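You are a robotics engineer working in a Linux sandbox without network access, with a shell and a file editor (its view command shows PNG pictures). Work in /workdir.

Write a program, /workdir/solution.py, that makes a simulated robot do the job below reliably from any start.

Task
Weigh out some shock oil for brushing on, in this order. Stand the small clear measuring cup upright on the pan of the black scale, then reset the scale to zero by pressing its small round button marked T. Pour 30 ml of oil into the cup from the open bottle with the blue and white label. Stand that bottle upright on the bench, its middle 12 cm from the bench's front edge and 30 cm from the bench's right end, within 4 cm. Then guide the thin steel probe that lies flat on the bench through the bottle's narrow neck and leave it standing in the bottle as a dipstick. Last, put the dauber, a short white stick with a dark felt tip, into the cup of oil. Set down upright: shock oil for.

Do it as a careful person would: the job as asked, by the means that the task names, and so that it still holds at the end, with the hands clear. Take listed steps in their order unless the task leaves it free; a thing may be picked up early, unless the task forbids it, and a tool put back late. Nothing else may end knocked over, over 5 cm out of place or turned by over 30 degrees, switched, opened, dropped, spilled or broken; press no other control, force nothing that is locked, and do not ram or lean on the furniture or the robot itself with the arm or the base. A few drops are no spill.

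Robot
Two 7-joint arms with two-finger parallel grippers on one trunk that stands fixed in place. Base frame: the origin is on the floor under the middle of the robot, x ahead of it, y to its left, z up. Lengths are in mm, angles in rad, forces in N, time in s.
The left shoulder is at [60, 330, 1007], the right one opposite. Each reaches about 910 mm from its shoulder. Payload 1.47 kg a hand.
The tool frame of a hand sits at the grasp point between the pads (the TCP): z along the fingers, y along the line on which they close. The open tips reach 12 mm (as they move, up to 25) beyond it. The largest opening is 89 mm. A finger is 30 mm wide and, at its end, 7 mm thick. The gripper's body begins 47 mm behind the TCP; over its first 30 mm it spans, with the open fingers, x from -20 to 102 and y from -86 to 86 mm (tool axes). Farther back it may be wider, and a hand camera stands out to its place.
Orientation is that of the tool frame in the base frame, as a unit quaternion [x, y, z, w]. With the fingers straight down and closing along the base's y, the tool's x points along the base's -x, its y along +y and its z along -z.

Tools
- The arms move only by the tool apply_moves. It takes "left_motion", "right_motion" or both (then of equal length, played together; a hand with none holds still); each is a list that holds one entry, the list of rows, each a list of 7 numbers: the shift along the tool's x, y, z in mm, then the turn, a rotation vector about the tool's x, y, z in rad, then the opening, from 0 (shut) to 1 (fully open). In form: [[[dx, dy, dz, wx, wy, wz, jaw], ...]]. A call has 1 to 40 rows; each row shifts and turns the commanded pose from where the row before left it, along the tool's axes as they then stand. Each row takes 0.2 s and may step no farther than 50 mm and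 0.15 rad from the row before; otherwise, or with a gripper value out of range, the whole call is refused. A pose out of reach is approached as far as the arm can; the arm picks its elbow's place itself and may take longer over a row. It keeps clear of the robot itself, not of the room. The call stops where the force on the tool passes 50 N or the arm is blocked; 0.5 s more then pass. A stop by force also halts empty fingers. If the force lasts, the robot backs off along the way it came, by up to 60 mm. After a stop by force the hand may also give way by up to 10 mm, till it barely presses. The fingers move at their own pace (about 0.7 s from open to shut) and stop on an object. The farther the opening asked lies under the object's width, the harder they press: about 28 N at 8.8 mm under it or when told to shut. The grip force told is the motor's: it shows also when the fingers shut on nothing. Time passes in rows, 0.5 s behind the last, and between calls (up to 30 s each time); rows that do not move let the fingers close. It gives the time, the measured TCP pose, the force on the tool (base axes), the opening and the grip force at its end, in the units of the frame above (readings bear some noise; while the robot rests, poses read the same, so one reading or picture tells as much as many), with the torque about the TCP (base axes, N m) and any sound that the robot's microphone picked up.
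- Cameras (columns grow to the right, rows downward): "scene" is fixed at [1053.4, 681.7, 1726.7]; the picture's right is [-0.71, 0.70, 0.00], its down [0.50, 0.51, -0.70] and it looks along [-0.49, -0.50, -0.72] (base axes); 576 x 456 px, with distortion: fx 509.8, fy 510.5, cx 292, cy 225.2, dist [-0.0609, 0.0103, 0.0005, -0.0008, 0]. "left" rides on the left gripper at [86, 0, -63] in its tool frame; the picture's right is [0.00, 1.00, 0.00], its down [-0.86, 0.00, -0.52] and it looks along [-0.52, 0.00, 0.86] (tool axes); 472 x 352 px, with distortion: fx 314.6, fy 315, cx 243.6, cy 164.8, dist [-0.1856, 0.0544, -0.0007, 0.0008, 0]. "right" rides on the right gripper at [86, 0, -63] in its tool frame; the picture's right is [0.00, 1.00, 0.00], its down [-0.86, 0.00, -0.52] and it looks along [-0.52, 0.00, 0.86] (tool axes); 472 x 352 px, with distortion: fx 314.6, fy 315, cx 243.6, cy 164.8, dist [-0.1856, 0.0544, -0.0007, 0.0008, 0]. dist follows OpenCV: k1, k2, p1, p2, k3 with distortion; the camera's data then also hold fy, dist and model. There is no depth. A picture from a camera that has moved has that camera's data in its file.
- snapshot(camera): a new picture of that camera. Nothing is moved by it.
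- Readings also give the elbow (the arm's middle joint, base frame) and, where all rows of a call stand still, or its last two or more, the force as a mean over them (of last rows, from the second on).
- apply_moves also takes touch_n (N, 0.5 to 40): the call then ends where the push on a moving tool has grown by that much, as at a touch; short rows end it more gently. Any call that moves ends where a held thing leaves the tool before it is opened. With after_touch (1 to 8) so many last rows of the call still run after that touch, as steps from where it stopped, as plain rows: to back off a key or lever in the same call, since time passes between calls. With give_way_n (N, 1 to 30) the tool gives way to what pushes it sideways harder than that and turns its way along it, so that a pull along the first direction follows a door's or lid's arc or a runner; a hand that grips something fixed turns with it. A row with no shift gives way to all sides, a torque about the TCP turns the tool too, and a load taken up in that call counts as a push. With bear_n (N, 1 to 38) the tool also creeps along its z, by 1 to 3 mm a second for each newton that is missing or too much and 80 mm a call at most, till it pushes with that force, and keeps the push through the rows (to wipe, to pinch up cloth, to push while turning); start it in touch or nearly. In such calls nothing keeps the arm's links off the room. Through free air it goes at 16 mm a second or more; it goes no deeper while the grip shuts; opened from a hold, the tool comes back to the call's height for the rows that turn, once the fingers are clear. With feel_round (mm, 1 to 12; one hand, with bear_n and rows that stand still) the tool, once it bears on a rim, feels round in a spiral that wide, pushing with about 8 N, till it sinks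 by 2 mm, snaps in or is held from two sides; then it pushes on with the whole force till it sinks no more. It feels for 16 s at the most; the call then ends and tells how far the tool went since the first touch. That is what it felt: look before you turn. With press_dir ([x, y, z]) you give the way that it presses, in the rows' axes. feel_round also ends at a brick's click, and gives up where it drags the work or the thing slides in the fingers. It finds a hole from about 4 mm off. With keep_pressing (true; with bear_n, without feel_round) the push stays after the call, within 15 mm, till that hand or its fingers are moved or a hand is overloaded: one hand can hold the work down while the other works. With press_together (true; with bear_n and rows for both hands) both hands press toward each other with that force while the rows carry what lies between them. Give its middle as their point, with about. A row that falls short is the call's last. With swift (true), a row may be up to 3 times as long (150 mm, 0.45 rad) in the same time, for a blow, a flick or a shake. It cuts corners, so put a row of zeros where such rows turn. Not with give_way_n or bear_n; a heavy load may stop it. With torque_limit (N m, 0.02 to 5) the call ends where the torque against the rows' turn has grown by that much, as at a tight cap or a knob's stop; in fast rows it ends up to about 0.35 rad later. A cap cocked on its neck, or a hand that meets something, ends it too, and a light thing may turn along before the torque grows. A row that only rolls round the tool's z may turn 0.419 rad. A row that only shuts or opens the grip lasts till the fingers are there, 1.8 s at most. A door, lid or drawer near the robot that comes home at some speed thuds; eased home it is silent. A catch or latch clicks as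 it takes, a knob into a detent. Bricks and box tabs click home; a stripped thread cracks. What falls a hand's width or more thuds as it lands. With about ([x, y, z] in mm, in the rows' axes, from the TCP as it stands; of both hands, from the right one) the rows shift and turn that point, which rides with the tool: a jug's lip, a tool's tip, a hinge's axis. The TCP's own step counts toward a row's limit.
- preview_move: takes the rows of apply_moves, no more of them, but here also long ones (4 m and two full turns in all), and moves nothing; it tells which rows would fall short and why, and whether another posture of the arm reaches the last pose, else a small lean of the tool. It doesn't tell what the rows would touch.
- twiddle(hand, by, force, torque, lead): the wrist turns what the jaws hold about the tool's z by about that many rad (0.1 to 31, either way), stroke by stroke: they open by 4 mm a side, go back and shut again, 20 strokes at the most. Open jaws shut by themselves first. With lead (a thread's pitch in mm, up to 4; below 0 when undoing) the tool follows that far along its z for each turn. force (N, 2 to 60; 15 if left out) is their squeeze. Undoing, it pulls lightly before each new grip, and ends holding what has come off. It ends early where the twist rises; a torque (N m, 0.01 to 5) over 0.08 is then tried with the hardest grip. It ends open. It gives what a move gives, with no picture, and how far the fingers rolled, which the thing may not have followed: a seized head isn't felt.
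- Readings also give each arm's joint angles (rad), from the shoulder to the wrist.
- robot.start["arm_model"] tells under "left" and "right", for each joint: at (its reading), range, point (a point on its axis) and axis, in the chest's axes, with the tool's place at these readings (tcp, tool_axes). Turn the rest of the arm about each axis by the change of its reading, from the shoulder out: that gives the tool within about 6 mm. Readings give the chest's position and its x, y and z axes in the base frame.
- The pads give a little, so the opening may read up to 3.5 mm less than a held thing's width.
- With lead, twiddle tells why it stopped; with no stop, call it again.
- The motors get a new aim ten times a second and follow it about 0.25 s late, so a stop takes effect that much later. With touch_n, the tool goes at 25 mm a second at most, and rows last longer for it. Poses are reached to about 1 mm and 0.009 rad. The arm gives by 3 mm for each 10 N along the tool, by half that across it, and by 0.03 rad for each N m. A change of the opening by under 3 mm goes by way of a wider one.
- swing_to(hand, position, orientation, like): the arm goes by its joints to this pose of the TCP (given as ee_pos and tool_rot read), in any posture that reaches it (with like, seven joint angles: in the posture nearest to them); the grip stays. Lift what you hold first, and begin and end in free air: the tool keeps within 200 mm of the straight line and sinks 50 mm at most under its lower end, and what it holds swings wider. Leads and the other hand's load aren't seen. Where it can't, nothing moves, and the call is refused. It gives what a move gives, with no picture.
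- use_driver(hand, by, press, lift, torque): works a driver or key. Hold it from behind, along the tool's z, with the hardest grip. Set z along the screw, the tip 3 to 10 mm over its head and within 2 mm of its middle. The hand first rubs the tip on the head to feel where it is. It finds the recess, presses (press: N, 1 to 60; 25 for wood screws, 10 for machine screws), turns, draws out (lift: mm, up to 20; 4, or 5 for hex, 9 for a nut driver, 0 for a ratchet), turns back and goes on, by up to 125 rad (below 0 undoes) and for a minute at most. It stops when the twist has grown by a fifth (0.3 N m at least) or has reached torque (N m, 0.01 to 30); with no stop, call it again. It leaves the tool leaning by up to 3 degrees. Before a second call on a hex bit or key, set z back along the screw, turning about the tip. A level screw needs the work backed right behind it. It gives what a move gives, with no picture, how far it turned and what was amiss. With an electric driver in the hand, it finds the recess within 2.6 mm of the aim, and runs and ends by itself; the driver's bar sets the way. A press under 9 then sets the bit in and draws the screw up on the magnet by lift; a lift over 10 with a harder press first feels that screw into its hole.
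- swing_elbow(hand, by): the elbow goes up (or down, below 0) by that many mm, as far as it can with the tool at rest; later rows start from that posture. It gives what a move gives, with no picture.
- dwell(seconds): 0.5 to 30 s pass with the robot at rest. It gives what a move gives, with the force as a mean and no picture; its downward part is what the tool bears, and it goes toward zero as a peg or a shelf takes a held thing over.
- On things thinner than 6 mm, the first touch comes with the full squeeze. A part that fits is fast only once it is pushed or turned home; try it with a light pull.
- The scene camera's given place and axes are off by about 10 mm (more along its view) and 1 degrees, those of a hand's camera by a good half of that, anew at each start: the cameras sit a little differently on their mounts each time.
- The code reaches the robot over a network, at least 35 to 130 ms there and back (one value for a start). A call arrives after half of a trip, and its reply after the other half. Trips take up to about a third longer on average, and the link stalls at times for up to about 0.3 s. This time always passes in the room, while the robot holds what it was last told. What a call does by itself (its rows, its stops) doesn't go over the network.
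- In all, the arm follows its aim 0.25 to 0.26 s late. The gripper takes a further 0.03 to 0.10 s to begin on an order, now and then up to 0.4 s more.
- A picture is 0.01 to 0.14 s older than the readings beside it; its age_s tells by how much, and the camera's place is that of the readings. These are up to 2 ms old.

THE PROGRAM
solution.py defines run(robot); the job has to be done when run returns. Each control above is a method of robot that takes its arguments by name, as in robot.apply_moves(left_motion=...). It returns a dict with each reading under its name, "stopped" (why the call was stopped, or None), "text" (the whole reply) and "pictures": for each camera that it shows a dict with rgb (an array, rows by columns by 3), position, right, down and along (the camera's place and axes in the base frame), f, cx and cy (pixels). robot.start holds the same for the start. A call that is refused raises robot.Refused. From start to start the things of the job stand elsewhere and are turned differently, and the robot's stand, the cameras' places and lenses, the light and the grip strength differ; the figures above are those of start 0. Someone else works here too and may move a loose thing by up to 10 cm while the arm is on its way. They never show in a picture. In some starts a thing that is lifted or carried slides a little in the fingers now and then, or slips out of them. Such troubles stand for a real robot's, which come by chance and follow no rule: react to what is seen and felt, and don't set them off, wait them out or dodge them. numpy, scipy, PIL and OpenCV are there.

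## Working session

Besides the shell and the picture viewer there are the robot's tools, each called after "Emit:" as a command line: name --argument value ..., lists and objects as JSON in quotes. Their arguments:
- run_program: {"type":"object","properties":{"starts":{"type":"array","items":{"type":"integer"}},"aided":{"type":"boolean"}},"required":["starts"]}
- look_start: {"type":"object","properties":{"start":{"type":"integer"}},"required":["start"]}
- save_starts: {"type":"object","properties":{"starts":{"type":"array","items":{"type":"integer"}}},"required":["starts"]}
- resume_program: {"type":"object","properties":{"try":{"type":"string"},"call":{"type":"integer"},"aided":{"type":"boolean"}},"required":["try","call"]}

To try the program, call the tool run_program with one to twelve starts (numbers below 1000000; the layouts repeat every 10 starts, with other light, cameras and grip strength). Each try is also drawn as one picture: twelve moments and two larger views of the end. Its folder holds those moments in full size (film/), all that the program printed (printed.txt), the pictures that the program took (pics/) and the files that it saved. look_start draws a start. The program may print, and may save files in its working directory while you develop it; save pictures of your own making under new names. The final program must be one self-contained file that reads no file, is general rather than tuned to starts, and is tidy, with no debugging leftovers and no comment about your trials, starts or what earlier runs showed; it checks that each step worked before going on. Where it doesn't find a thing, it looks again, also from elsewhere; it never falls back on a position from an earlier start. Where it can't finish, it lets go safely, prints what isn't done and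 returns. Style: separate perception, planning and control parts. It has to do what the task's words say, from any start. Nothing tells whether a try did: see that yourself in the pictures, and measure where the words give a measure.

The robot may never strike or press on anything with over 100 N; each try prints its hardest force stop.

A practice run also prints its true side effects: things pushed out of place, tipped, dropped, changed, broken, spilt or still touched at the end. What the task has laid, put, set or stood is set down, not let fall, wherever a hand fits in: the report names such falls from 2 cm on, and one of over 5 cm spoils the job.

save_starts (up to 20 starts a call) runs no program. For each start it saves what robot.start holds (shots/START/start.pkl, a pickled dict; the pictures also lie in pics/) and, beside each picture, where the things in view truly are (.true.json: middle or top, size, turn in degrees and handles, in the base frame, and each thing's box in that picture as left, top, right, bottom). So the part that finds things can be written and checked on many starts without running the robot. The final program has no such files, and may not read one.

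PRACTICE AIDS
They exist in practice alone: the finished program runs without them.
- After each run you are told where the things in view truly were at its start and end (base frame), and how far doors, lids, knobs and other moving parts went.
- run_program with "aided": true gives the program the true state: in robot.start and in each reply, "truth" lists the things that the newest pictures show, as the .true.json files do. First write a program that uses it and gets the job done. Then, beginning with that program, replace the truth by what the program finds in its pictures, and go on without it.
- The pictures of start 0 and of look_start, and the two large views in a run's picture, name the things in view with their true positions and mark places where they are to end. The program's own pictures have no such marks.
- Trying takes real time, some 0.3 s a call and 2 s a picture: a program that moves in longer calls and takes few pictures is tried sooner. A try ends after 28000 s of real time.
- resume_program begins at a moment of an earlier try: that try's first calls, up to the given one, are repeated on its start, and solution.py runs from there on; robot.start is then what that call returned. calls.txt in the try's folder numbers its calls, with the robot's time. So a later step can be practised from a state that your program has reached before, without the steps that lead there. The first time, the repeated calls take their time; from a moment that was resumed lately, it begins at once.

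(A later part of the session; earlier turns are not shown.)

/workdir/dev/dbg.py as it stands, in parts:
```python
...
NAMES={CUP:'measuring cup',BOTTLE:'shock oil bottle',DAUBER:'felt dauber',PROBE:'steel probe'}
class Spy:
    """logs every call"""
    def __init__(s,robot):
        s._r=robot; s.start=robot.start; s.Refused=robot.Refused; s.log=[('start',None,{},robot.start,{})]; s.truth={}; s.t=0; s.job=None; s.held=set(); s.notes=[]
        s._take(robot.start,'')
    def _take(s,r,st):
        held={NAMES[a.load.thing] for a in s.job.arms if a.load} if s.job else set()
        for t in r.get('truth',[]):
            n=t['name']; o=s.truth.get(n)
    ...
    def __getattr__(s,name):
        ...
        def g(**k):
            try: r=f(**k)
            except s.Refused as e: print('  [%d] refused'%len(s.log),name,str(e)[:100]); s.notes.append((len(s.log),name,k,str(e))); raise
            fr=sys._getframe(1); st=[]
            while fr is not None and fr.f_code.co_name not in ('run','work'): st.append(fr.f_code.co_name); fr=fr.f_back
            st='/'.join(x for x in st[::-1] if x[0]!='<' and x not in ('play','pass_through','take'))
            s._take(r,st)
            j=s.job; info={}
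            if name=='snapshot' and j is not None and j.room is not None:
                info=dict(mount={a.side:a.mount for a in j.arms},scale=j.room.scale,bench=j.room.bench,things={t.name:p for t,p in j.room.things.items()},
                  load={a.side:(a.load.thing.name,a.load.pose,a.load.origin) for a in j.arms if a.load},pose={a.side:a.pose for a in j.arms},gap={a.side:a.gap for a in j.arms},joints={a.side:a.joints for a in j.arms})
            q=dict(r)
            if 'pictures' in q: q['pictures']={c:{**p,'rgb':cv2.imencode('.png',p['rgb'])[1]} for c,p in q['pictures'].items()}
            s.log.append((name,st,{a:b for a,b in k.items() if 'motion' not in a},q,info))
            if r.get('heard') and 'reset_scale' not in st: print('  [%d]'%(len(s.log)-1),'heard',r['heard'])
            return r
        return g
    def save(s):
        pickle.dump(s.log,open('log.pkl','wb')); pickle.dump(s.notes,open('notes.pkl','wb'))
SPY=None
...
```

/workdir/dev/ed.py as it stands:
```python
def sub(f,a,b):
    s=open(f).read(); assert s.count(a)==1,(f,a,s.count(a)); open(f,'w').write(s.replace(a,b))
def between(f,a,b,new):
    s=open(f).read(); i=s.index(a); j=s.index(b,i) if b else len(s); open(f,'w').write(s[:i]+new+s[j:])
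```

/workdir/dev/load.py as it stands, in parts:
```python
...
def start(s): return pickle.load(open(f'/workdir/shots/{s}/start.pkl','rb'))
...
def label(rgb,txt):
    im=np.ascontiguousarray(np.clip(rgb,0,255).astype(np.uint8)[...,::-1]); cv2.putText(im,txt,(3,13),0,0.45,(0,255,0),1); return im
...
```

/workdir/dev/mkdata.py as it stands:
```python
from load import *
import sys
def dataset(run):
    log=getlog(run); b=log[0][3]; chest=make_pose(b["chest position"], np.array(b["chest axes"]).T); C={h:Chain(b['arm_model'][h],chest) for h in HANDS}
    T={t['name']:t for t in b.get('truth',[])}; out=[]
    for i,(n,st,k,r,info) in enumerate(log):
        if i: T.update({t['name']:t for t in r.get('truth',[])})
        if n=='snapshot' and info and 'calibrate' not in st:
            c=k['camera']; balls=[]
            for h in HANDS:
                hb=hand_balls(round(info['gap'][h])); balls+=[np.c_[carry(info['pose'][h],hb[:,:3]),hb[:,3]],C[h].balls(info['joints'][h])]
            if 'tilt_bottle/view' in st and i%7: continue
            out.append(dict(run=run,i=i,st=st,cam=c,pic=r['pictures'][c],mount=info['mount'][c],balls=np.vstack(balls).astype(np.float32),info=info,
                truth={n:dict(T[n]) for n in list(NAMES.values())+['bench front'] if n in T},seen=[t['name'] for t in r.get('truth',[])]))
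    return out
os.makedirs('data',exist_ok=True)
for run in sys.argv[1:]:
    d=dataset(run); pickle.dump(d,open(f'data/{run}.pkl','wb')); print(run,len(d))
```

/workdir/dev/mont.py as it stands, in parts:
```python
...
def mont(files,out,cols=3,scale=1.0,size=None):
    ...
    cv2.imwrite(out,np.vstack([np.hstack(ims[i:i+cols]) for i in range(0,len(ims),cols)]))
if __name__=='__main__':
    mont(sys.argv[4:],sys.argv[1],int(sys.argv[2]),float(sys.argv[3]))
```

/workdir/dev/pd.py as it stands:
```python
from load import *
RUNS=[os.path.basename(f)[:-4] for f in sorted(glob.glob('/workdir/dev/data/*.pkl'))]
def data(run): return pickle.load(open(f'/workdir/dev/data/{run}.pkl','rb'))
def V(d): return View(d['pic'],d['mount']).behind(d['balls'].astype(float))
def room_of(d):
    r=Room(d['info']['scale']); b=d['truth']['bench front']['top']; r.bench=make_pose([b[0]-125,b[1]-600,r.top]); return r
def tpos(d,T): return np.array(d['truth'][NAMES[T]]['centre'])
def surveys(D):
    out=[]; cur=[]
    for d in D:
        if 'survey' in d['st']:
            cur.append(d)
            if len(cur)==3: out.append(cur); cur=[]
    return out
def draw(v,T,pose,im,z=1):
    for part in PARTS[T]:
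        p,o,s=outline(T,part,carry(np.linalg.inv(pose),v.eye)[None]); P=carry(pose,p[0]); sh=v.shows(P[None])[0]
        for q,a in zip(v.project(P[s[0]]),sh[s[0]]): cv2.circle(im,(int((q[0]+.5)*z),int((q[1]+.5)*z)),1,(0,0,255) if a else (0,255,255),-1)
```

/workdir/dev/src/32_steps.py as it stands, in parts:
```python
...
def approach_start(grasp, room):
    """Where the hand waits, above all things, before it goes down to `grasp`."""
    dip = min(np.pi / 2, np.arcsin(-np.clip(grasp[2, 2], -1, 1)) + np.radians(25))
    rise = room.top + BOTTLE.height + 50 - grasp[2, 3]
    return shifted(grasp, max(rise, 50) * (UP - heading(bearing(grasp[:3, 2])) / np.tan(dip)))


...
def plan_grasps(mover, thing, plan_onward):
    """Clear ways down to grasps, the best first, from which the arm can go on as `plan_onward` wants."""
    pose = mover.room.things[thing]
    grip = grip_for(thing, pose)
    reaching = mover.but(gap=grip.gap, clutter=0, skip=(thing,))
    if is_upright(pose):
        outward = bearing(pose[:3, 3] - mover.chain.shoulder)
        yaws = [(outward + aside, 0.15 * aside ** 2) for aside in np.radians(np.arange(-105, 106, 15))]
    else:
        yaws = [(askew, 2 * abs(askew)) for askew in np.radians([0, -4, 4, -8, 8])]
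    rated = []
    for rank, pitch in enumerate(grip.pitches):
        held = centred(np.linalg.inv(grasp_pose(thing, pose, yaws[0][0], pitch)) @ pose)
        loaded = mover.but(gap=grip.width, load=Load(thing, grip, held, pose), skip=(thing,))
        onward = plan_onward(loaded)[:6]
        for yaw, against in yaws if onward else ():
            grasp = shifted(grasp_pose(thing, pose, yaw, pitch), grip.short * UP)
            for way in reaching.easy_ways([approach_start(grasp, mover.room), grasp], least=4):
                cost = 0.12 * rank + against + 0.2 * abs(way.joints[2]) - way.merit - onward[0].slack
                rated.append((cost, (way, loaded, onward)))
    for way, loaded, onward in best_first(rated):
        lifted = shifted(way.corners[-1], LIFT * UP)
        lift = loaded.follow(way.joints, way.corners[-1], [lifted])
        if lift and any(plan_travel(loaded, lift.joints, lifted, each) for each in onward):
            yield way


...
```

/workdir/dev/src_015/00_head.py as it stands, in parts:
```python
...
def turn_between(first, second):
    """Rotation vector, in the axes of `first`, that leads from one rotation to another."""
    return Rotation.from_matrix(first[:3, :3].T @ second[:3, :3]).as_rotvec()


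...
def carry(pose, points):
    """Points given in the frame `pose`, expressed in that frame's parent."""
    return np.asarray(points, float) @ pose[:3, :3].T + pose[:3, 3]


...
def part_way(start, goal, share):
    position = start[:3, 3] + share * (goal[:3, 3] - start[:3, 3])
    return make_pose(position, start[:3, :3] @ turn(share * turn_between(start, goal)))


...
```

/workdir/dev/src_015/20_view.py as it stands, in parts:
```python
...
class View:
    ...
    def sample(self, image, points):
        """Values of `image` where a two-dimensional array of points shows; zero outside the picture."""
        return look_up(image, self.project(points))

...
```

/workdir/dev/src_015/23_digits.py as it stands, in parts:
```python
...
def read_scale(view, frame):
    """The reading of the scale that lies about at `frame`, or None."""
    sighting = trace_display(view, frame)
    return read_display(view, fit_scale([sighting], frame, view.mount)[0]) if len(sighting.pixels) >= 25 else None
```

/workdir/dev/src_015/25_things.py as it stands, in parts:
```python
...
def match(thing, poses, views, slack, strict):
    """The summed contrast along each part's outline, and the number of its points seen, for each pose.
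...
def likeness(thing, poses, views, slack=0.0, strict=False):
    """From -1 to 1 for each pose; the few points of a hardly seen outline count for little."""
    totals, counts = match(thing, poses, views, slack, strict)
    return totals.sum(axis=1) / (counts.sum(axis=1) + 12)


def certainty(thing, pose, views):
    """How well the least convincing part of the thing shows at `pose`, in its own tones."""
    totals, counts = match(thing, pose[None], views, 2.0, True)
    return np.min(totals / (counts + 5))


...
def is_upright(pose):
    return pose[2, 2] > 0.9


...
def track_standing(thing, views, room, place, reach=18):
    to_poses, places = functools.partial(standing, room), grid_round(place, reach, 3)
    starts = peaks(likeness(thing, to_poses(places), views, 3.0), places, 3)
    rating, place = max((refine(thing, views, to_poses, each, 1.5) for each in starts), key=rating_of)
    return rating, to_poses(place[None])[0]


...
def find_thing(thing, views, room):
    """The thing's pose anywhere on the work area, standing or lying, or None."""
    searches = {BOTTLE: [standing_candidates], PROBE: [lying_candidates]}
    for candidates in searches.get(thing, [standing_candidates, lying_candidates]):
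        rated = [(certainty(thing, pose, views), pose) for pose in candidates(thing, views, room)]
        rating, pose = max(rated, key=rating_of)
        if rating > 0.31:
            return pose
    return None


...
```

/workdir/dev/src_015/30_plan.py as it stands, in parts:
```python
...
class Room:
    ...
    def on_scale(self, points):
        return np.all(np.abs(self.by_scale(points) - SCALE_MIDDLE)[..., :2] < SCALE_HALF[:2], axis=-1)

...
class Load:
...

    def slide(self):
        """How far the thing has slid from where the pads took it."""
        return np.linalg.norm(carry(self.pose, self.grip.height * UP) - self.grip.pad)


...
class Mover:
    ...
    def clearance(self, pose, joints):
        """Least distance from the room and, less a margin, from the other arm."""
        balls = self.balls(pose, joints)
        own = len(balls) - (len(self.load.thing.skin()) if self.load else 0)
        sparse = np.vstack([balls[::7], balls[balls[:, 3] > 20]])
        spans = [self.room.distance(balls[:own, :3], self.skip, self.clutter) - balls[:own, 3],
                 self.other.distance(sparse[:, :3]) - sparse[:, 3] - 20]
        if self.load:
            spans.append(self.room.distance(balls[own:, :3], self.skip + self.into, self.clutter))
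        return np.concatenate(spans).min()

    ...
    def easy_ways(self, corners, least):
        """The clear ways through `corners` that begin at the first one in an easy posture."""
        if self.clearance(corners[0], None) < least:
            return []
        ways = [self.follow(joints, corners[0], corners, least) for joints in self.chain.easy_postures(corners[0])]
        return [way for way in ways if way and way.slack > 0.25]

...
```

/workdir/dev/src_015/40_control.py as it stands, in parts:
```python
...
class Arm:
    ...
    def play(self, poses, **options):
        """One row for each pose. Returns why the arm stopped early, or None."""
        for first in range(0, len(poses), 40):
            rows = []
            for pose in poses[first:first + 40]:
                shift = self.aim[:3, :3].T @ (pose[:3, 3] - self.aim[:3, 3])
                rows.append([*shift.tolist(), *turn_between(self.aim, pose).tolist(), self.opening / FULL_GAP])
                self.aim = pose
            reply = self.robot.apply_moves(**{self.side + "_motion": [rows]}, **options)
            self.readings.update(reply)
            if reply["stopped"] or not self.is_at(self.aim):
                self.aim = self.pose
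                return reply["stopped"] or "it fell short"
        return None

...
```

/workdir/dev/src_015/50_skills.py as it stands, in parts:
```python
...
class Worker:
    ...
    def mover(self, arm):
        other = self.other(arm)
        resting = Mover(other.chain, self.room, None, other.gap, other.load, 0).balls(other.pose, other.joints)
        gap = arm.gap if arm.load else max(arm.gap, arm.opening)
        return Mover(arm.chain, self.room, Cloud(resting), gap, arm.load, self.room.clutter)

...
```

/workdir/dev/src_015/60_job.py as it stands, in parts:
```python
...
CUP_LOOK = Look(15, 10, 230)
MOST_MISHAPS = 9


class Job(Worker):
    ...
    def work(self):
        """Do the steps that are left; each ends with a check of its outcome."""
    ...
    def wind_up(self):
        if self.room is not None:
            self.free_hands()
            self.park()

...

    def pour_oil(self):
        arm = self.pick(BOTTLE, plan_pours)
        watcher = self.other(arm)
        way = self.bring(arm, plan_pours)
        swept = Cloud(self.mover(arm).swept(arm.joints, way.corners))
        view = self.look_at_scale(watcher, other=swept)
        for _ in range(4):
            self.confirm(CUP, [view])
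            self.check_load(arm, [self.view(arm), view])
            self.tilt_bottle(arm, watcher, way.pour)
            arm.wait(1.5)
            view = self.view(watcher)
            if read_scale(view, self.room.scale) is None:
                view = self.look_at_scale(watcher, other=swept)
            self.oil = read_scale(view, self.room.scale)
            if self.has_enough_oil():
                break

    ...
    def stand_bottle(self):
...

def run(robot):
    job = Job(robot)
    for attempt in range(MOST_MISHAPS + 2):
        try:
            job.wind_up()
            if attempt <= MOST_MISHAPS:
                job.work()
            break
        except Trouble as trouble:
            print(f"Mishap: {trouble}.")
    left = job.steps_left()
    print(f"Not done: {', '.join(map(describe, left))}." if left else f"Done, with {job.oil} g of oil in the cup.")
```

```bash
cd /workdir/dev; python - <<'E'
from ed import *
sub('src/25_things.py','''    searches = {BOTTLE: [standing_candidates], PROBE: [lying_candidates]}
    for candidates in searches.get(thing, [standing_candidates, lying_candidates]):
''','''    for candidates in [lying_candidates] if thing is PROBE else [standing_candidates, lying_candidates]:
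''')
sub('src/32_steps.py','''            for way in reaching.easy_ways([approach_start(grasp, mover.room), grasp], least=4):
''','''            start = approach_start(grasp, mover.room)
            ways = reaching.easy_ways([start, grasp], least=4)
            if not ways and not is_upright(pose):
                ways = reaching.easy_ways([part_way(start, grasp, 0.55), grasp], least=4)
            for way in ways:
''')
sub('dbg.py','''            try: r=f(**k)
''','''            if name=='apply_moves' and DROPS and s.job is not None and (r:=s.emulate(f,k)) is not None: pass
            else:
              try: r=f(**k)
              except s.Refused as e: print('  [%d] refused'%len(s.log),name,str(e)[:60]); s.notes.append((len(s.log),name,k,str(e))); raise
''')
sub('dbg.py','''            except s.Refused as e: print('  [%d] refused'%len(s.log),name,str(e)[:100]); s.notes.append((len(s.log),name,k,str(e))); raise
''','')
sub('dbg.py','''    def save(s):
''','''    def emulate(s,f,k):
        """practice only: open the fingers during a carry, to exercise the recovery"""
        fr=sys._getframe(1); st=[]
        while fr is not None: st.append(fr.f_code.co_name); fr=fr.f_back
        arm=next((a for a in s.job.arms if a.load and a.side+'_motion' in k),None)
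        step=next((x for x in DROPS if x in st),None)
        if arm is None or step is None or 'bring' not in st or 'put_back' in st or step in s.dropped: return None
        rows=k[arm.side+'_motion'][0]
        if len(rows)<5: return None
        s.dropped.add(step); n=int(s.rng.integers(1,len(rows)-3)); wide=min(1,(arm.gap+14)/89)
        rows=rows[:n]+[r[:6]+[wide] for r in rows[n:n+2]]
        f(**{arm.side+'_motion':[rows]}); r=dict(f(**{arm.side+'_motion':[[[0]*6+[arm.opening/89]]]}))
        print('  [%d] DROP'%len(s.log),step,n,np.round(r[arm.side+'_ee_pos'])); r['stopped']='emulated'
        return r
    def save(s):
''')
sub('dbg.py','s.notes=[]\n','s.notes=[]; s.dropped=set(); s.rng=np.random.default_rng(int(abs(robot.start["pictures"]["scene"]["position"][0])*10))\n')
sub('dbg.py','class Spy:','DROPS=[]\nclass Spy:')
sub('dbg.py','''q['pictures']={c:{**p,'rgb':cv2.imencode('.png',p['rgb'])[1]} for c,p in q['pictures'].items()}''','''q['pictures']={c:{**p,'rgb':cv2.imencode('.jpg',p['rgb'],[cv2.IMWRITE_JPEG_QUALITY,98,cv2.IMWRITE_JPEG_SAMPLING_FACTOR,cv2.IMWRITE_JPEG_SAMPLING_FACTOR_444])[1]} for c,p in q['pictures'].items()}''')
E
python - <<'E'
import cv2; print(cv2.__version__, hasattr(cv2,'IMWRITE_JPEG_SAMPLING_FACTOR_444'))
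E
timeout 500 python t_ly.py dauber probe
```

```text
4.12.0 True
[array([ 422.4,  380. , 1120.1]), array([ 420.6, -381. , 1120.3])] [687.06   0.86 878.67] [ 644.38 -197.24  860.67]
dauber (-30, 150) 0:l 30:l 60:l 90:l 120:l 150:l 180:l 210:l 240:l 270:l 300:l 330:l 16 s
dauber (60, 300) 0:-- 30:-- 60:-- 90:l 120:l 150:l 180:l 210:l 240:l 270:l 300:-- 330:-- 19 s
probe (-30, -320) 0:r 30:r 60:r 90:-- 120:r 150:r 180:r 210:r 240:r 270:r 300:r 330:r 19 s
probe (60, -290) 0:-- 30:-- 60:-- 90:r 120:r 150:r 180:r 210:r 240:r 270:r 300:-- 330:-- 20 s
```

```bash
cd /workdir/dev; python - <<'E'
from ed import *
sub('src/30_plan.py','''        """Least distance from the room and, less a margin, from the other arm."""
''','''        """Least distance from the room and, less a margin, from the other arm; there is none where oil would spill."""
        if self.load and self.load.spills(pose) and CUP not in self.into:
            return -100.0
''')
sub('src/30_plan.py','''    def slide(self):
''','''    def spills(self, tool):
        return self.thing is BOTTLE and (tool @ self.pose)[2, 2] < -0.06

    def slide(self):
''')
between('src/40_control.py','''            rows = []
''','''            self.readings.update(reply)
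''','''            some = poses[first:first + 40]
            rows = [[*(start[:3, :3].T @ (goal - start)[:3, 3]).tolist(), *turn_between(start, goal).tolist(),
                     self.opening / FULL_GAP] for start, goal in zip([self.aim] + some, some)]
            reply = self.robot.apply_moves(**{self.side + "_motion": [rows]}, **options)
            self.aim = some[-1]
''')
sub('src/60_job.py','''    def pour_oil(self):
''','''    def pour_oil(self):
        if not is_upright(self.room.things[BOTTLE]):
            self.stand_bottle()
''')
between('src/60_job.py','def run(robot):','    left = job','''def run(robot):
    job, mishaps = Job(robot), []
    for _ in range(MOST_MISHAPS + 2):
        try:
            job.wind_up()
            if len(mishaps) <= MOST_MISHAPS and all(mishaps.count(each) < MOST_REPEATS for each in mishaps):
                job.work()
            break
        except (Trouble, robot.Refused) as trouble:
            mishaps.append(str(trouble))
            print(f"Mishap: {trouble}.")
''')
sub('src/60_job.py','MOST_MISHAPS = 9\n','MOST_MISHAPS = 10\nMOST_REPEATS = 3              # of one and the same mishap\n')
E
cat > mk.sh <<'E'
#!/bin/bash
# mk.sh [drop steps...]
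cd /workdir/dev; D=$(for a in "$@"; do printf '"%s",' $a; done)
cat src/*.py dbg.py | sed "s/^DROPS=\[\]/DROPS=[$D]/" > ../solution.py; python -m py_compile ../solution.py
E
chmod +x mk.sh; ./mk.sh stand_cup_on_pan stand_bottle stand_probe_in_bottle put_dauber_in_cup; grep -n "^DROPS" ../solution.py
```

```text
1822:DROPS=["stand_cup_on_pan","stand_bottle","stand_probe_in_bottle","put_dauber_in_cup",]
```

Emit:
run_program --starts '[0,1,2,3]' --aided true

```text
start 0: the program ran to its end; ended at 436 s after 233 calls; force stops 0; side effects: oil cup tipped; oil cup was dropped, not set down; picture: runs/017_start0/film.png
truly, at the start (base frame, mm): measuring cup middle [692.0, 233.0, 885.0], turned 98.0 degrees; kitchen scale pan top [638.0, 0.0, 878.0], turned -90.0 degrees; kitchen scale tare button middle [534.0, -55.0, 879.0], slid to -0.0 (shut 0.0, open 2.0); shock oil bottle middle [581.0, 236.0, 909.0], turned -122.0 degrees; bench front top [605.0, 100.0, 860.0], turned -90.0 degrees; steel probe middle [575.0, -320.0, 863.0], turned -90.0 degrees; shock oil top [581.0, 236.0, 864.0], turned -122.0 degrees; felt dauber middle [492.0, 402.0, 895.0], turned -155.0 degrees; kitchen scale middle [620.0, 0.0, 869.0], turned -90.0 degrees
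truly, at the end (base frame, mm): measuring cup middle [730.0, 282.0, 882.0], turned 142.0 degrees; kitchen scale pan top [638.0, 0.0, 878.0], turned -90.0 degrees; kitchen scale tare button middle [534.0, -55.0, 879.0], slid to -0.0 (shut 0.0, open 2.0); shock oil bottle middle [581.0, 236.0, 909.0], turned -122.0 degrees; bench front top [605.0, 100.0, 860.0], turned -90.0 degrees; steel probe middle [575.0, -320.0, 863.0], turned -90.0 degrees; shock oil top [581.0, 236.0, 864.0], turned -122.0 degrees; felt dauber middle [492.0, 402.0, 895.0], turned -155.0 degrees; pinion gear middle [747.0, 389.0, 865.0], turned -40.0 degrees; pinion gear middle [763.0, 428.0, 865.0], turned -90.0 degrees; oil bottle cap middle [770.0, 330.0, 867.0], turned -90.0 degrees; steering wheel of the transmitter middle [811.0, -218.0, 1016.0], turned to -0.0 degrees (shut 0.0, open 35.0); sponge middle [770.0, -253.0, 876.0]; pinion gear middle [786.0, 378.0, 865.0], turned 10.0 degrees
truly, parts that move: kitchen scale tare button slides from 0 (shut) to 2 (open) mm: -0 at the start, -0 to -0 on the way, -0 at the end; steering wheel of the transmitter turns from 0 (shut) to 35 (open) degrees: -0 at the start, -0 to -0 on the way, -0 at the end; transmitter switch slides from 0 (shut) to 8 (open) mm: 0 at the start, 0 to 0 on the way, 0 at the end; throttle trigger slides from 0 (shut) to 12 (open) mm: -0 at the start, -0 to -0 on the way, -0 at the end; battery hatch turns from 0 (shut) to 150 (open) degrees: -0 at the start, -0 to -0 on the way, -0 at the end
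  [73] DROP stand_cup_on_pan 1 [678. 176. 952.]
  [73] stand_cup_on_pan/bring/travel/move: Mishap: the left arm stopped: emulated.
  [89] miss bottle
  [92] err search cup [ -14.4 -277.7   21.2] -83
  [107] miss bottle
  [123] miss bottle
  [128] survey/park/travel/move: Mishap: the bottle was not found.
  [141] miss bottle
  [144] err search cup [ -14.  -277.7   21.2] -83
  [159] miss bottle
  [175] miss bottle
  [180] survey/park/travel/move: Mishap: the bottle was not found.
  [193] miss bottle
  [196] err search cup [ -12.2 -277.3   21.2] -83
  [211] miss bottle
  [227] miss bottle
  [232] survey/park/travel/move: Mishap: the bottle was not found.
Not done: stand cup on pan, reset scale, pour oil, stand bottle, stand probe in bottle, put dauber in cup.
t 436 calls 233

start 1: the program ran to its end; ended at 300 s after 152 calls; force stops 0; side effects: oil cup tipped; picture: runs/017_start1/film.png
truly, at the start (base frame, mm): measuring cup middle [724.0, 264.0, 885.0], turned 153.0 degrees; kitchen scale pan top [688.0, 50.0, 878.0], turned -90.0 degrees; kitchen scale tare button middle [584.0, -5.0, 879.0], slid to -0.0 (shut 0.0, open 2.0); shock oil bottle middle [646.0, 298.0, 909.0], turned 146.0 degrees; bench front top [655.0, 150.0, 860.0], turned -90.0 degrees; steel probe middle [626.0, -270.0, 863.0], turned -90.0 degrees; shock oil top [646.0, 298.0, 864.0], turned 146.0 degrees; felt dauber middle [603.0, 405.0, 895.0], turned 143.0 degrees
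truly, at the end (base frame, mm): measuring cup middle [777.0, 227.0, 881.0], turned 33.0 degrees; kitchen scale pan top [688.0, 50.0, 878.0], turned -90.0 degrees; kitchen scale tare button middle [584.0, -5.0, 879.0], slid to -0.0 (shut 0.0, open 2.0); shock oil bottle middle [646.0, 298.0, 909.0], turned 146.0 degrees; bench front top [655.0, 150.0, 860.0], turned -90.0 degrees; steel probe middle [626.0, -270.0, 863.0], turned -90.0 degrees; shock oil top [646.0, 298.0, 864.0], turned 146.0 degrees; felt dauber middle [603.0, 405.0, 895.0], turned 143.0 degrees
truly, parts that move: kitchen scale tare button slides from 0 (shut) to 2 (open) mm: -0 at the start, -0 to -0 on the way, -0 at the end; steering wheel of the transmitter turns from 0 (shut) to 35 (open) degrees: -0 at the start, -0 to -0 on the way, -0 at the end; transmitter switch slides from 0 (shut) to 8 (open) mm: 0 at the start, 0 to 0 on the way, 0 at the end; battery hatch turns from 0 (shut) to 150 (open) degrees: -0 at the start, -0 to -0 on the way, -0 at the end
  [73] DROP stand_cup_on_pan 3 [702. 142. 952.]
  [73] stand_cup_on_pan/bring/travel/move: Mishap: the left arm stopped: emulated.
  [92] err search cup [  -9.6 -175.5   22.1] -83
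  [100] stand_cup_on_pan/pick/reach_for/view: Mishap: the cup is not where it was.
  [117] err search cup [  -9.6 -174.8   22.1] -83
  [125] stand_cup_on_pan/pick/reach_for/view: Mishap: the cup is not where it was.
  [142] err search cup [  -9.6 -173.6   22.1] -83
  [150] stand_cup_on_pan/pick/reach_for/view: Mishap: the cup is not where it was.
Not done: stand cup on pan, reset scale, pour oil, stand bottle, stand probe in bottle, put dauber in cup.
t 300 calls 152

start 2: the program ran to its end; ended at 617 s after 366 calls; force stops 0; side effects: none; picture: runs/017_start2/film.png
truly, at the start (base frame, mm): measuring cup middle [662.0, 175.0, 885.0], turned 145.0 degrees; kitchen scale pan top [688.0, 0.0, 878.0], turned -90.0 degrees; kitchen scale tare button middle [584.0, -55.0, 879.0], slid to -0.0 (shut 0.0, open 2.0); shock oil bottle middle [783.0, 186.0, 909.0], turned 147.0 degrees; bench front top [655.0, 100.0, 860.0], turned -90.0 degrees; steel probe middle [626.0, -320.0, 863.0], turned -90.0 degrees; shock oil top [783.0, 186.0, 864.0], turned 147.0 degrees; felt dauber middle [724.0, 343.0, 895.0], turned -67.0 degrees; kitchen scale middle [670.0, 0.0, 869.0], turned -90.0 degrees
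truly, at the end (base frame, mm): measuring cup middle [687.0, 1.0, 903.0], turned 159.0 degrees; kitchen scale pan top [688.0, 0.0, 878.0], turned -90.0 degrees; kitchen scale tare button middle [584.0, -55.0, 879.0], slid to -0.0 (shut 0.0, open 2.0); shock oil bottle middle [645.0, -199.0, 909.0], turned 135.0 degrees; bench front top [655.0, 100.0, 860.0], turned -90.0 degrees; steel probe middle [645.0, -196.0, 938.0], turned 156.0 degrees; shock oil top [645.0, -199.0, 864.0], turned 135.0 degrees; felt dauber middle [651.0, 34.0, 887.0], turned -28.0 degrees
truly, parts that move: kitchen scale tare button slides from 0 (shut) to 2 (open) mm: -0 at the start, -0 to 1.5 on the way, -0 at the end; steering wheel of the transmitter turns from 0 (shut) to 35 (open) degrees: -0 at the start, -0 to -0 on the way, -0 at the end; transmitter switch slides from 0 (shut) to 8 (open) mm: 0 at the start, 0 to 0 on the way, 0 at the end; battery hatch turns from 0 (shut) to 150 (open) degrees: -0 at the start, -0 to -0 on the way, -0 at the end; throttle trigger slides from 0 (shut) to 12 (open) mm: -0 at the start, -0 to -0 on the way, -0 at the end
  [71] DROP stand_cup_on_pan 2 [675.  88. 954.]
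  [71] stand_cup_on_pan/bring/travel/move: Mishap: the left arm stopped: emulated.
  [231] DROP stand_bottle 2 [680.   8. 994.]
  [231] stand_bottle/bring/travel/move: Mishap: the left arm stopped: emulated.
  [291] DROP stand_probe_in_bottle 7 [ 586. -310. 1108.]
  [291] stand_probe_in_bottle/bring/travel/move: Mishap: the right arm stopped: emulated.
  [360] DROP put_dauber_in_cup 11 [ 689.   34. 1028.]
  [360] put_dauber_in_cup/bring/travel/move: Mishap: the left arm stopped: emulated.
Not done: put dauber in cup.
t 617 calls 363

start 3: the program ran to its end; ended at 736 s after 423 calls; force stops 0; side effects: shock oil tipped; spilled 21 ml or g; shock oil was dropped, not set down; something was spilt; picture: runs/017_start3/film.png
truly, at the start (base frame, mm): measuring cup middle [730.0, 225.0, 885.0], turned -107.0 degrees; kitchen scale pan top [638.0, 0.0, 878.0], turned -90.0 degrees; kitchen scale tare button middle [534.0, -55.0, 879.0], slid to -0.0 (shut 0.0, open 2.0); shock oil bottle middle [632.0, 245.0, 909.0], turned 54.0 degrees; bench front top [605.0, 100.0, 860.0], turned -90.0 degrees; steel probe middle [576.0, -320.0, 863.0], turned -90.0 degrees; shock oil top [632.0, 245.0, 864.0], turned 54.0 degrees; felt dauber middle [536.0, 281.0, 895.0], turned -118.0 degrees; kitchen scale middle [620.0, 0.0, 869.0], turned -90.0 degrees
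truly, at the end (base frame, mm): measuring cup middle [639.0, 0.0, 903.0], turned -98.0 degrees; kitchen scale pan top [638.0, 0.0, 878.0], turned -90.0 degrees; kitchen scale tare button middle [534.0, -55.0, 879.0], slid to -0.0 (shut 0.0, open 2.0); shock oil bottle middle [619.0, -120.0, 884.0], turned -170.0 degrees; bench front top [605.0, 100.0, 860.0], turned -90.0 degrees; steel probe middle [576.0, -320.0, 863.0], turned -90.0 degrees; shock oil top [626.0, -78.0, 899.0], turned -170.0 degrees; felt dauber middle [536.0, 281.0, 895.0], turned -118.0 degrees; pinion gear middle [747.0, 389.0, 865.0], turned -40.0 degrees; pinion gear middle [763.0, 428.0, 865.0], turned -90.0 degrees; oil bottle cap middle [770.0, 330.0, 867.0], turned -90.0 degrees; steering wheel of the transmitter middle [811.0, -218.0, 1016.0], turned to -0.0 degrees (shut 0.0, open 35.0); sponge middle [770.0, -253.0, 876.0]; pinion gear middle [786.0, 378.0, 865.0], turned 10.0 degrees
truly, parts that move: kitchen scale tare button slides from 0 (shut) to 2 (open) mm: -0 at the start, -0 to 1.5 on the way, -0 at the end; steering wheel of the transmitter turns from 0 (shut) to 35 (open) degrees: -0 at the start, -0 to -0 on the way, -0 at the end; transmitter switch slides from 0 (shut) to 8 (open) mm: 0 at the start, 0 to 0 on the way, 0 at the end; battery hatch turns from 0 (shut) to 150 (open) degrees: -0 at the start, -0 to -0 on the way, -0 at the end
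  [73] DROP stand_cup_on_pan 7 [641.   8. 956.]
  [73] stand_cup_on_pan/bring/travel/move: Mishap: the left arm stopped: emulated.
  [99] JUMP measuring cup [-76. -36.   0.] stand_cup_on_pan/pick/reach_fo hand 105
  [100] stand_cup_on_pan/pick/reach_for/view: Mishap: the cup is not where it was.
  [131] err load cup [ 0.5 -0.7 -6. ] 7
  [132] slide cup 8
  [134] slide cup 5
  [266] DROP stand_bottle 5 [614. -81. 999.]
  [266] stand_bottle/bring/travel/move: Mishap: the left arm stopped: emulated.
  [282] miss bottle
  [300] miss bottle
  [316] miss bottle
  [321] survey/park/travel/move: Mishap: the bottle was not found.
  [332] miss bottle
  [350] miss bottle
  [366] miss bottle
  [371] survey/park/travel/move: Mishap: the bottle was not found.
  [382] miss bottle
  [400] miss bottle
  [416] miss bottle
  [421] survey/park/travel/move: Mishap: the bottle was not found.
Not done: stand bottle, stand probe in bottle, put dauber in cup.
t 736 calls 422
```

```bash
cd /workdir/dev; python mkdata.py 17.0 17.1 17.2 17.3; python - <<'E'
from pd import *
ims=[]
for run,idx in (('17.0',(0,1,3,4,6,7,8,9)),('17.1',(3,4,6,))):
    D=[d for d in data(run) if 'survey' in d['st']]
    print([(d['i'],d['st'][-40:]) for d in D][:14])
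E
```

```text
17.0 37
17.1 22
17.2 58
17.3 70
[(51, 'survey/look/view'), (53, 'survey/look/view'), (57, 'survey/look/view'), (80, 'survey/look/view'), (84, 'survey/look/view'), (88, 'survey/look/view'), (92, 'survey/search/look_at_scale/look/view'), (100, 'survey/look/view'), (102, 'survey/look/view'), (106, 'survey/look/view'), (116, 'survey/look/view'), (118, 'survey/look/view'), (122, 'survey/look/view'), (132, 'survey/look/view')]
[(49, 'survey/look/view'), (53, 'survey/look/view'), (57, 'survey/look/view'), (80, 'survey/look/view'), (84, 'survey/look/view'), (88, 'survey/look/view'), (92, 'survey/search/look_at_scale/look/view'), (105, 'survey/look/view'), (109, 'survey/look/view'), (113, 'survey/look/view'), (117, 'survey/search/look_at_scale/look/view'), (130, 'survey/look/view'), (134, 'survey/look/view'), (138, 'survey/look/view')]
```

```bash
cd /workdir/dev; cat > sh2.py <<'E'
from pd import *
import sys
ims=[]
for a in sys.argv[2:]:
    run,idx=a.split(':'); D={d['i']:d for d in data(run)}
    ims+=[label(D[int(i)]['pic']['rgb'],f'{run} {i}') for i in idx.split(',')]
c=int(sys.argv[1]); mont(ims,'../tmp/m.png',c,size=(472,352) if c>2 else (708,528))
E
python sh2.py 3 17.0:51,80,84,92,100,102,118 17.1:84,92
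```

```text
(no output)
```

View /workdir/tmp/m.png

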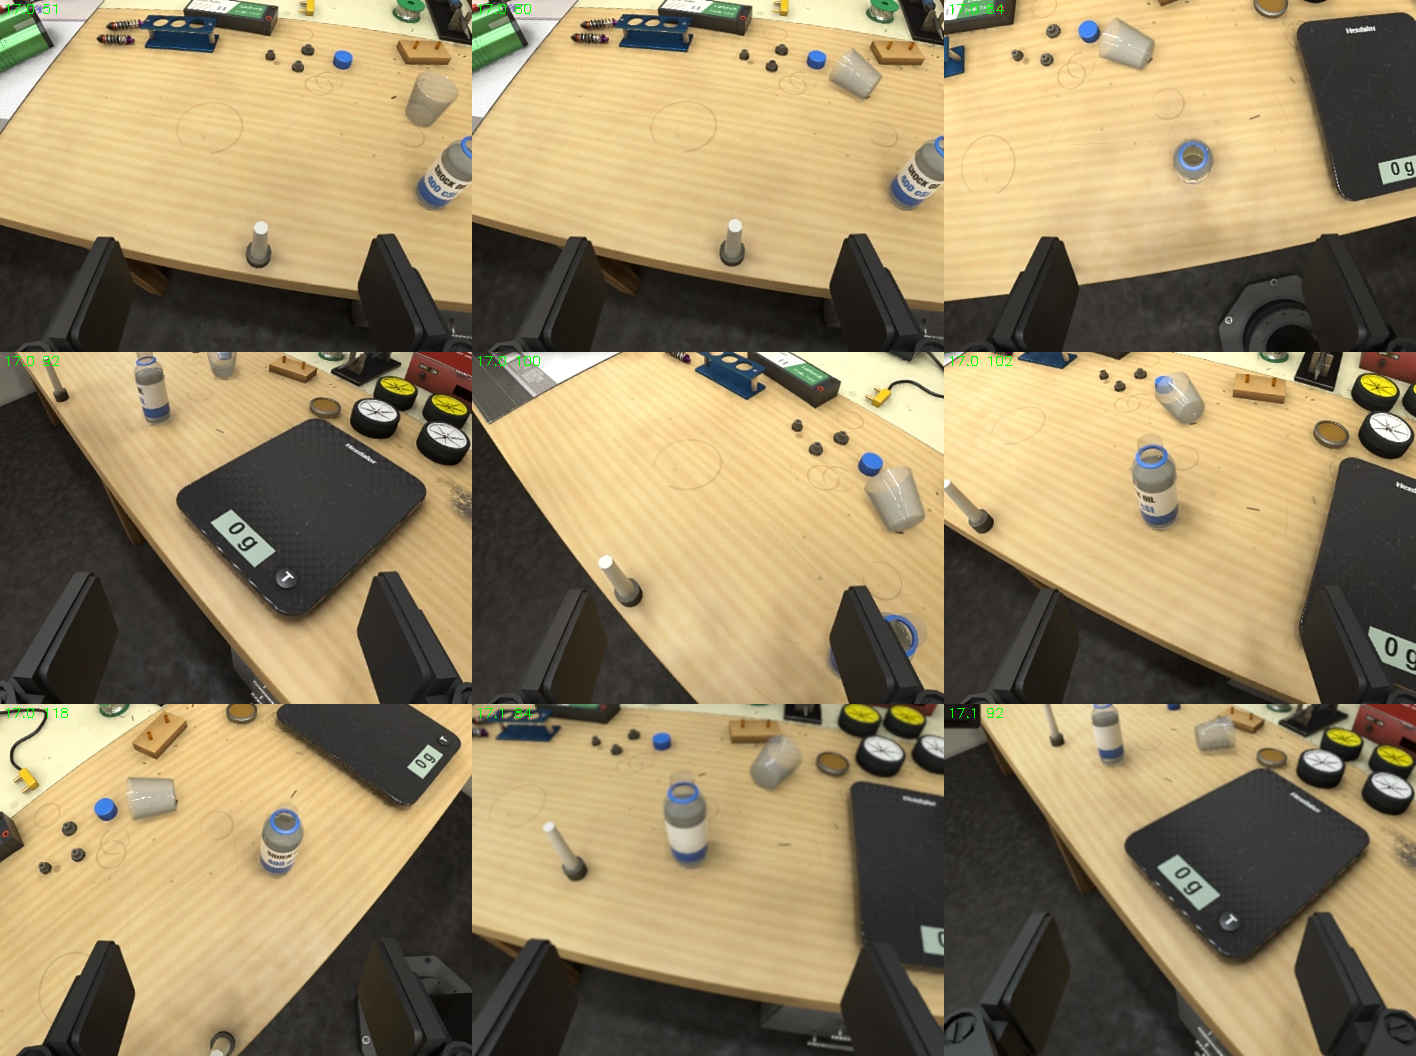

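```bash
cd /workdir/dev; cat > t_s2.py <<'E'
from pd import *
import sys
def sets(run):
    D=[d for d in data(run) if d['st']=='survey/look/view']
    return [D[i:i+3] for i in range(0,len(D)-2,3)]
def report(T,cand,views,room,tp):
    F=sorted([(certainty(T,p,views),p) for p in cand(T,views,room)],key=lambda e:-e[0])
    out=[]
    for r,p in F[:3]:
        e=np.linalg.norm(carry(p,T.height/2*UP)[:2]-tp[:2]); tt,cc=match(T,p[None],views,2.0,True)
        out.append(f"{r:.2f}@{e:.0f} {np.round(tt[0]/(cc[0]+5),2)}/{cc[0].astype(int)} L{likeness(T,p[None],views)[0]:.2f}")
    return ' | '.join(out)
if __name__=='__main__':
  for run in sys.argv[1:]:
    for S in sets(run)[:4]:
        views=[V(d) for d in S]; room=room_of(S[0])
        print(run,S[0]['i'],'bottle',report(BOTTLE,standing_candidates,views,room,tpos(S[-1],BOTTLE)))
        if S[-1]['truth']['measuring cup']['tilt']>30: print('     cup',report(CUP,lying_candidates,views,room,tpos(S[-1],CUP)))
E
python t_s2.py 17.0 17.1
```

```text
17.0 51 bottle 0.37@1 [0.64 0.37 0.5 ]/[33 36 19] L0.48 | 0.00@397 [0.   0.26 0.13]/[ 0 18 10] L0.27 | 0.00@399 [0.   0.13 0.08]/[ 0 35  9] L0.16
17.0 80 bottle 0.18@1 [0.6  0.18 0.51]/[32 32 19] L0.41 | 0.00@397 [0.   0.27 0.12]/[ 0 18 10] L0.27 | 0.00@341 [0.   0.23 0.05]/[ 0 32 11] L0.26
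     cup 0.00@410 [0.]/[62] L0.17 | -0.00@263 [-0.]/[54] L0.26 | -0.07@187 [-0.07]/[40] L0.19
17.0 100 bottle 0.23@0 [0.61 0.28 0.23]/[24 18 10] L0.43 | 0.00@396 [0.   0.26 0.12]/[ 0 24  4] L0.25 | 0.00@335 [0.   0.26 0.03]/[ 0 33 10] L0.29
     cup 0.01@455 [0.01]/[37] L0.18 | 0.01@120 [0.01]/[70] L0.39 | -0.03@195 [-0.03]/[62] L0.22
17.0 116 bottle 0.28@1 [0.61 0.28 0.53]/[48 36 20] L0.49 | 0.00@395 [0.   0.23 0.11]/[ 0 18 10] L0.20 | 0.00@374 [0.   0.2  0.11]/[ 0 18 10] L0.18
     cup 0.11@428 [0.11]/[62] L0.17 | -0.04@182 [-0.04]/[31] L0.21 | -0.09@78 [-0.09]/[110] L0.25
17.1 49 bottle 0.37@1 [0.62 0.37 0.52]/[36 36 20] L0.47 | 0.00@376 [0.   0.27 0.07]/[ 0 18  9] L0.27 | 0.00@337 [0.   0.25 0.1 ]/[ 0 32 15] L0.24
17.1 80 bottle 0.37@1 [0.62 0.37 0.51]/[35 36 20] L0.47 | 0.00@369 [0.   0.25 0.09]/[ 0 36 18] L0.29 | 0.00@338 [0.   0.21 0.08]/[ 0 36 19] L0.25
     cup 0.04@83 [0.04]/[68] L0.28 | -0.04@143 [-0.04]/[124] L0.24 | -0.04@327 [-0.04]/[62] L0.20
17.1 105 bottle 0.37@1 [0.62 0.37 0.54]/[35 36 20] L0.47 | 0.00@369 [0.   0.21 0.1 ]/[ 0 36 19] L0.29 | 0.00@343 [0.   0.15 0.1 ]/[ 0 36 19] L0.25
     cup 0.04@82 [0.04]/[68] L0.28 | -0.02@327 [-0.02]/[62] L0.20 | -0.03@144 [-0.03]/[124] L0.24
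17.1 130 bottle 0.37@1 [0.62 0.37 0.51]/[35 36 20] L0.47 | 0.00@370 [0.   0.29 0.07]/[ 0 36 18] L0.29 | 0.00@344 [0.   0.16 0.08]/[ 0 36 19] L0.25
     cup 0.04@84 [0.04]/[68] L0.28 | 0.01@307 [0.01]/[62] L0.23 | -0.01@144 [-0.01]/[124] L0.24
```

```bash
cd /workdir/dev; cat src/23_digits.py | sed -n 40,90p; cat > t_p.py <<'E'
from pd import *
for run in RUNS:
    out=[]
    for d in data(run):
        if 'look_at_scale' not in d['st']: continue
        v=V(d); room=room_of(d); r,p=track_standing(CUP,[v],room,carry(room.scale,PAN),reach=75)
        tp=tpos(d,CUP); on=room.on_scale(tp); e=np.linalg.norm(p[:2,3]-tp[:2])
        mid=v.sample(v.tones,carry(p,np.array([[[0,0,10],[0,0,20],[0,0,30],[0,0,40]]])))[0,:,1].mean()
        out.append(f"{'T' if on else 'F'}{r:.2f}"+(f"!{e:.0f}" if on and e>4 else '')+f"[{read_scale(v,room.scale)}]")
    print(run,*out[:9])
E
python t_p.py
```

```text
"""  # the display's letters, one sign for each square mm
GLYPH_ORDER = "0123456789g-"
DIGIT_PITCH, MINUS_PITCH, UNIT_PITCH = 11.9, 9.5, 18.5  # from the middle of a letter to that of the next
READINGS = range(-60, 100)


@functools.cache
def display_patterns():
    """The ink of each possible reading, at 2 pixels per mm and in three degrees of blur."""
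    glyphs = [[[".:+#".index(sign) for sign in row] for row in glyph]
              for block in GLYPH_ART.strip().split("\n\n") for glyph in zip(*map(str.split, block.splitlines()))]
    glyphs = dict(zip(GLYPH_ORDER, np.float32(glyphs)))
    patterns = []
    for number in READINGS:
        pitches = [MINUS_PITCH if sign == "-" else DIGIT_PITCH for sign in str(number)[:-1]] + [UNIT_PITCH]
        middles = np.cumsum([0] + pitches) - sum(pitches) / 2 - 0.5 + 1.2 * (number < 0)
        ink = sum(cv2.warpAffine(glyphs[sign], np.float32([[2, 0, 2 * middle + 40.5], [0, 2, 0.5]]), (104, 32))
                  for sign, middle in zip(f"{number}g", middles))
        blurred = np.array([cv2.GaussianBlur(ink, (0, 0), blur).ravel() for blur in (0.5, 1.4, 2.4)])
        patterns.append(unit(blurred - blurred.mean(axis=1, keepdims=True)))
    return np.float32(patterns)


def read_display(view, frame):
    """The grams that the display shows, or None if they cannot be read for sure."""
    points = level_grid(frame, np.arange(11.25, -10, -0.5), np.arange(27.25, -27.5, -0.5))
    grey = view.sample(view.rgb[..., 1], points)
    paper = cv2.GaussianBlur(cv2.morphologyEx(grey, cv2.MORPH_CLOSE, np.ones((15, 15))), (0, 0), 2)
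    ink = 1 - grey / (paper + 1)
    shifts = np.array([ink[row:row + 32, column:column + 104].ravel() for row in range(5) for column in range(7)])
    shifts = unit(shifts - shifts.mean(axis=1, keepdims=True) + 1e-9)
    misfits = 1 - (display_patterns() @ shifts.T).max(axis=(1, 2))
    best, second = np.argsort(misfits)[:2]
    return READINGS[best] if misfits[best] < min(0.15, 0.8 * misfits[second]) else None


def read_scale(view, frame):
    """The reading of the scale that lies about at `frame`, or None."""
    sighting = trace_display(view, frame)
    return read_display(view, fit_scale([sighting], frame, view.mount)[0]) if len(sighting.pixels) >= 25 else None
11.2
11.6
12.16
12.3
12.4
12.5
12.7
12.8
14.3 T0.42[8] T0.43[0] T0.44[0] T0.42[36]
14.6 T0.44[8] T0.44[0] T0.46[0] T0.43[29] T0.43[29]
14.9 T0.41[8] T0.41[0] T0.43[0] T0.43[37]
17.0 F0.38[0] F0.38[0] F0.38[0]
17.1 F0.39[0] F0.39[0] F0.38[0]
17.2 T0.44[8] T0.44[0] T0.45[0] T0.45[71] T0.43[28]
17.3 T0.39[8] T0.54[8] T0.43[8] T0.43[0] T0.44[0] T0.42[39] T0.41[39] T0.42[39]
8
9.0
9.1
```

```bash
cd /workdir/dev; timeout 570 python t_s1.py | cut -c1-260
```

```text
11.2  bottle 0.43 1.3 | 0.00 3s  dauber 0.44 0.8 | 0.18 2s  cup 0.46 3.3 | 0.26 2s  probe 0.40 2.6[-2.64 -0.22  0.29] | -0.04 5s  dauber  | -0.08 3s  cup  | -0.03 2s
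11.6  bottle 0.45 1.4 | 0.00 2s  dauber 0.43 1.1 | 0.16 1s  cup 0.49 0.7 | 0.14 1s  probe 0.42 2.7[-1.44 -2.28  0.1 ] | 0.11 6s  dauber  | -0.05 2s  cup  | 0.04 1s
12.16  bottle 0.45 0.6 | -0.02 2s  dauber 0.45 0.2 | 0.17 2s  cup 0.46 1.7 | 0.24 2s  probe 0.35 2.0[-1.83  0.7  -0.28] | -0.05 6s  dauber  | -0.07 3s  cup  | 0.03 2s
12.3  bottle 0.43 0.9 | 0.00 3s  dauber 0.41 0.6 | 0.19 2s  cup 0.43 0.5 | 0.15 2s  probe 0.40 0.4[-0.27  0.35  0.1 ] | 0.17 6s  dauber  | -0.02 3s  cup  | -0.05 2s
12.4  bottle 0.41 1.1 | 0.00 2s  dauber 0.41 1.2 | 0.18 1s  cup 0.50 1.6 | 0.19 1s  probe 0.42 3.6[-3.62  0.44 -0.19] | -0.00 5s  dauber  | -0.05 3s  cup  | 0.02 1s
12.5  bottle 0.45 1.2 | 0.00 2s  dauber 0.45 1.7 | 0.17 2s  cup 0.47 2.8 | 0.27 2s  probe 0.40 3.0[-2.97  0.03  0.1 ] | -0.03 5s  dauber  | 0.04 2s  cup  | 0.04 2s
12.7  bottle 0.42 0.3 | 0.00 2s  dauber 0.40 0.7 | 0.13 1s  cup 0.40 2.2 | 0.14 1s  probe 0.38 3.7[-3.7  -0.06  0.1 ] | 0.17 5s  dauber  | -0.07 2s  cup  | -0.04 1s
12.8  bottle 0.44 0.4 | 0.00 2s  dauber 0.50 0.9 | 0.13 2s  cup 0.49 0.8 | 0.19 1s  probe 0.42 3.9[-3.75 -1.08  0.1 ] | -0.02 5s  dauber  | -0.07 2s  cup  | 0.02 2s
14.3  bottle 0.43 1.3 | 0.00 2s  dauber 0.44 1.3 | 0.19 1s  cup 0.37 0.5 | 0.17 1s  probe 0.38 1.0[-0.99  0.34  0.1 ] | 0.16 5s  dauber  | -0.03 3s  cup  | -0.06 2s
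14.6  bottle 0.45 0.9 | 0.00 4s  dauber 0.43 0.6 | 0.18 2s  cup 0.47 1.0 | 0.14 1s  probe 0.44 2.5[-0.76 -2.38 -0.19] | -0.00 5s  dauber  | 0.04 2s  cup  | 0.06 2s
14.9  bottle 0.43 0.7 | 0.00 2s  dauber 0.22 0.8 | 0.14 2s  cup 0.47 1.6 | 0.21 1s  probe 0.40 2.1[-1.68 -1.24 -0.28] | 0.15 5s  dauber  | -0.04 3s  cup  | 0.03 2s
17.0  bottle 0.37 1.1 | 0.00 3s  dauber 0.48 0.9 | 0.19 2s  cup 0.45 3.2 | 0.20 2s  probe 0.40 0.7[0.07 0.74 0.29] | 0.17 7s  dauber  | -0.06 3s  cup -0.01 5.5 | -0.06 2s
17.1  bottle 0.37 0.5 | 0.00 2s  dauber 0.47 0.4 | 0.23 2s  cup 0.38 1.0 | 0.19 1s  probe 0.34 1.1[-0.94  0.47 -0.47] | -0.06 6s  dauber  | -0.07 3s  cup -0.01 6.4 | 0.01! 2s
17.2  bottle 0.43 0.8 | 0.00 2s  dauber 0.44 0.2 | 0.18 2s  cup 0.44 2.6 | 0.25 1s  probe 0.41 3.6[-3.58 -0.26  0.67] | 0.11 6s  dauber  | -0.07 2s  cup  | -0.04 1s
17.3  bottle 0.43 0.9 | 0.00 2s  dauber 0.41 0.8 | 0.12 2s  cup 0.37 0.5 | 0.16 2s  probe 0.37 0.4[ 0.17 -0.4   0.1 ] | 0.20 5s  dauber  | -0.07 3s  cup 0.05 3.8 | -0.05 2s
8  bottle 0.37 1.0 | 0.00 2s  dauber 0.49 1.1 | 0.20 2s  cup 0.46 3.2 | 0.20 1s  probe 0.40 0.7[0.32 0.61 0.  ] | 0.17 5s  dauber  | -0.04 2s  cup -0.01 3.8 | -0.07 2s
9.0  bottle 0.37 0.8 | 0.00 3s  dauber 0.48 0.6 | 0.17 2s  cup 0.44 2.6 | 0.22 1s  probe 0.40 1.5[-0.62  1.34  0.  ] | 0.07 6s  dauber  | -0.07 2s  cup -0.01 4.8 | -0.06 1s
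9.1  bottle 0.38 0.5 | 0.00 2s  dauber 0.47 0.5 | 0.22 2s  cup 0.42 0.5 | 0.18 1s  probe 0.37 1.9[-1.84  0.55 -0.19] | -0.02 5s  dauber  | -0.07 2s  cup -0.02 7.5 | 0.01! 1s
```

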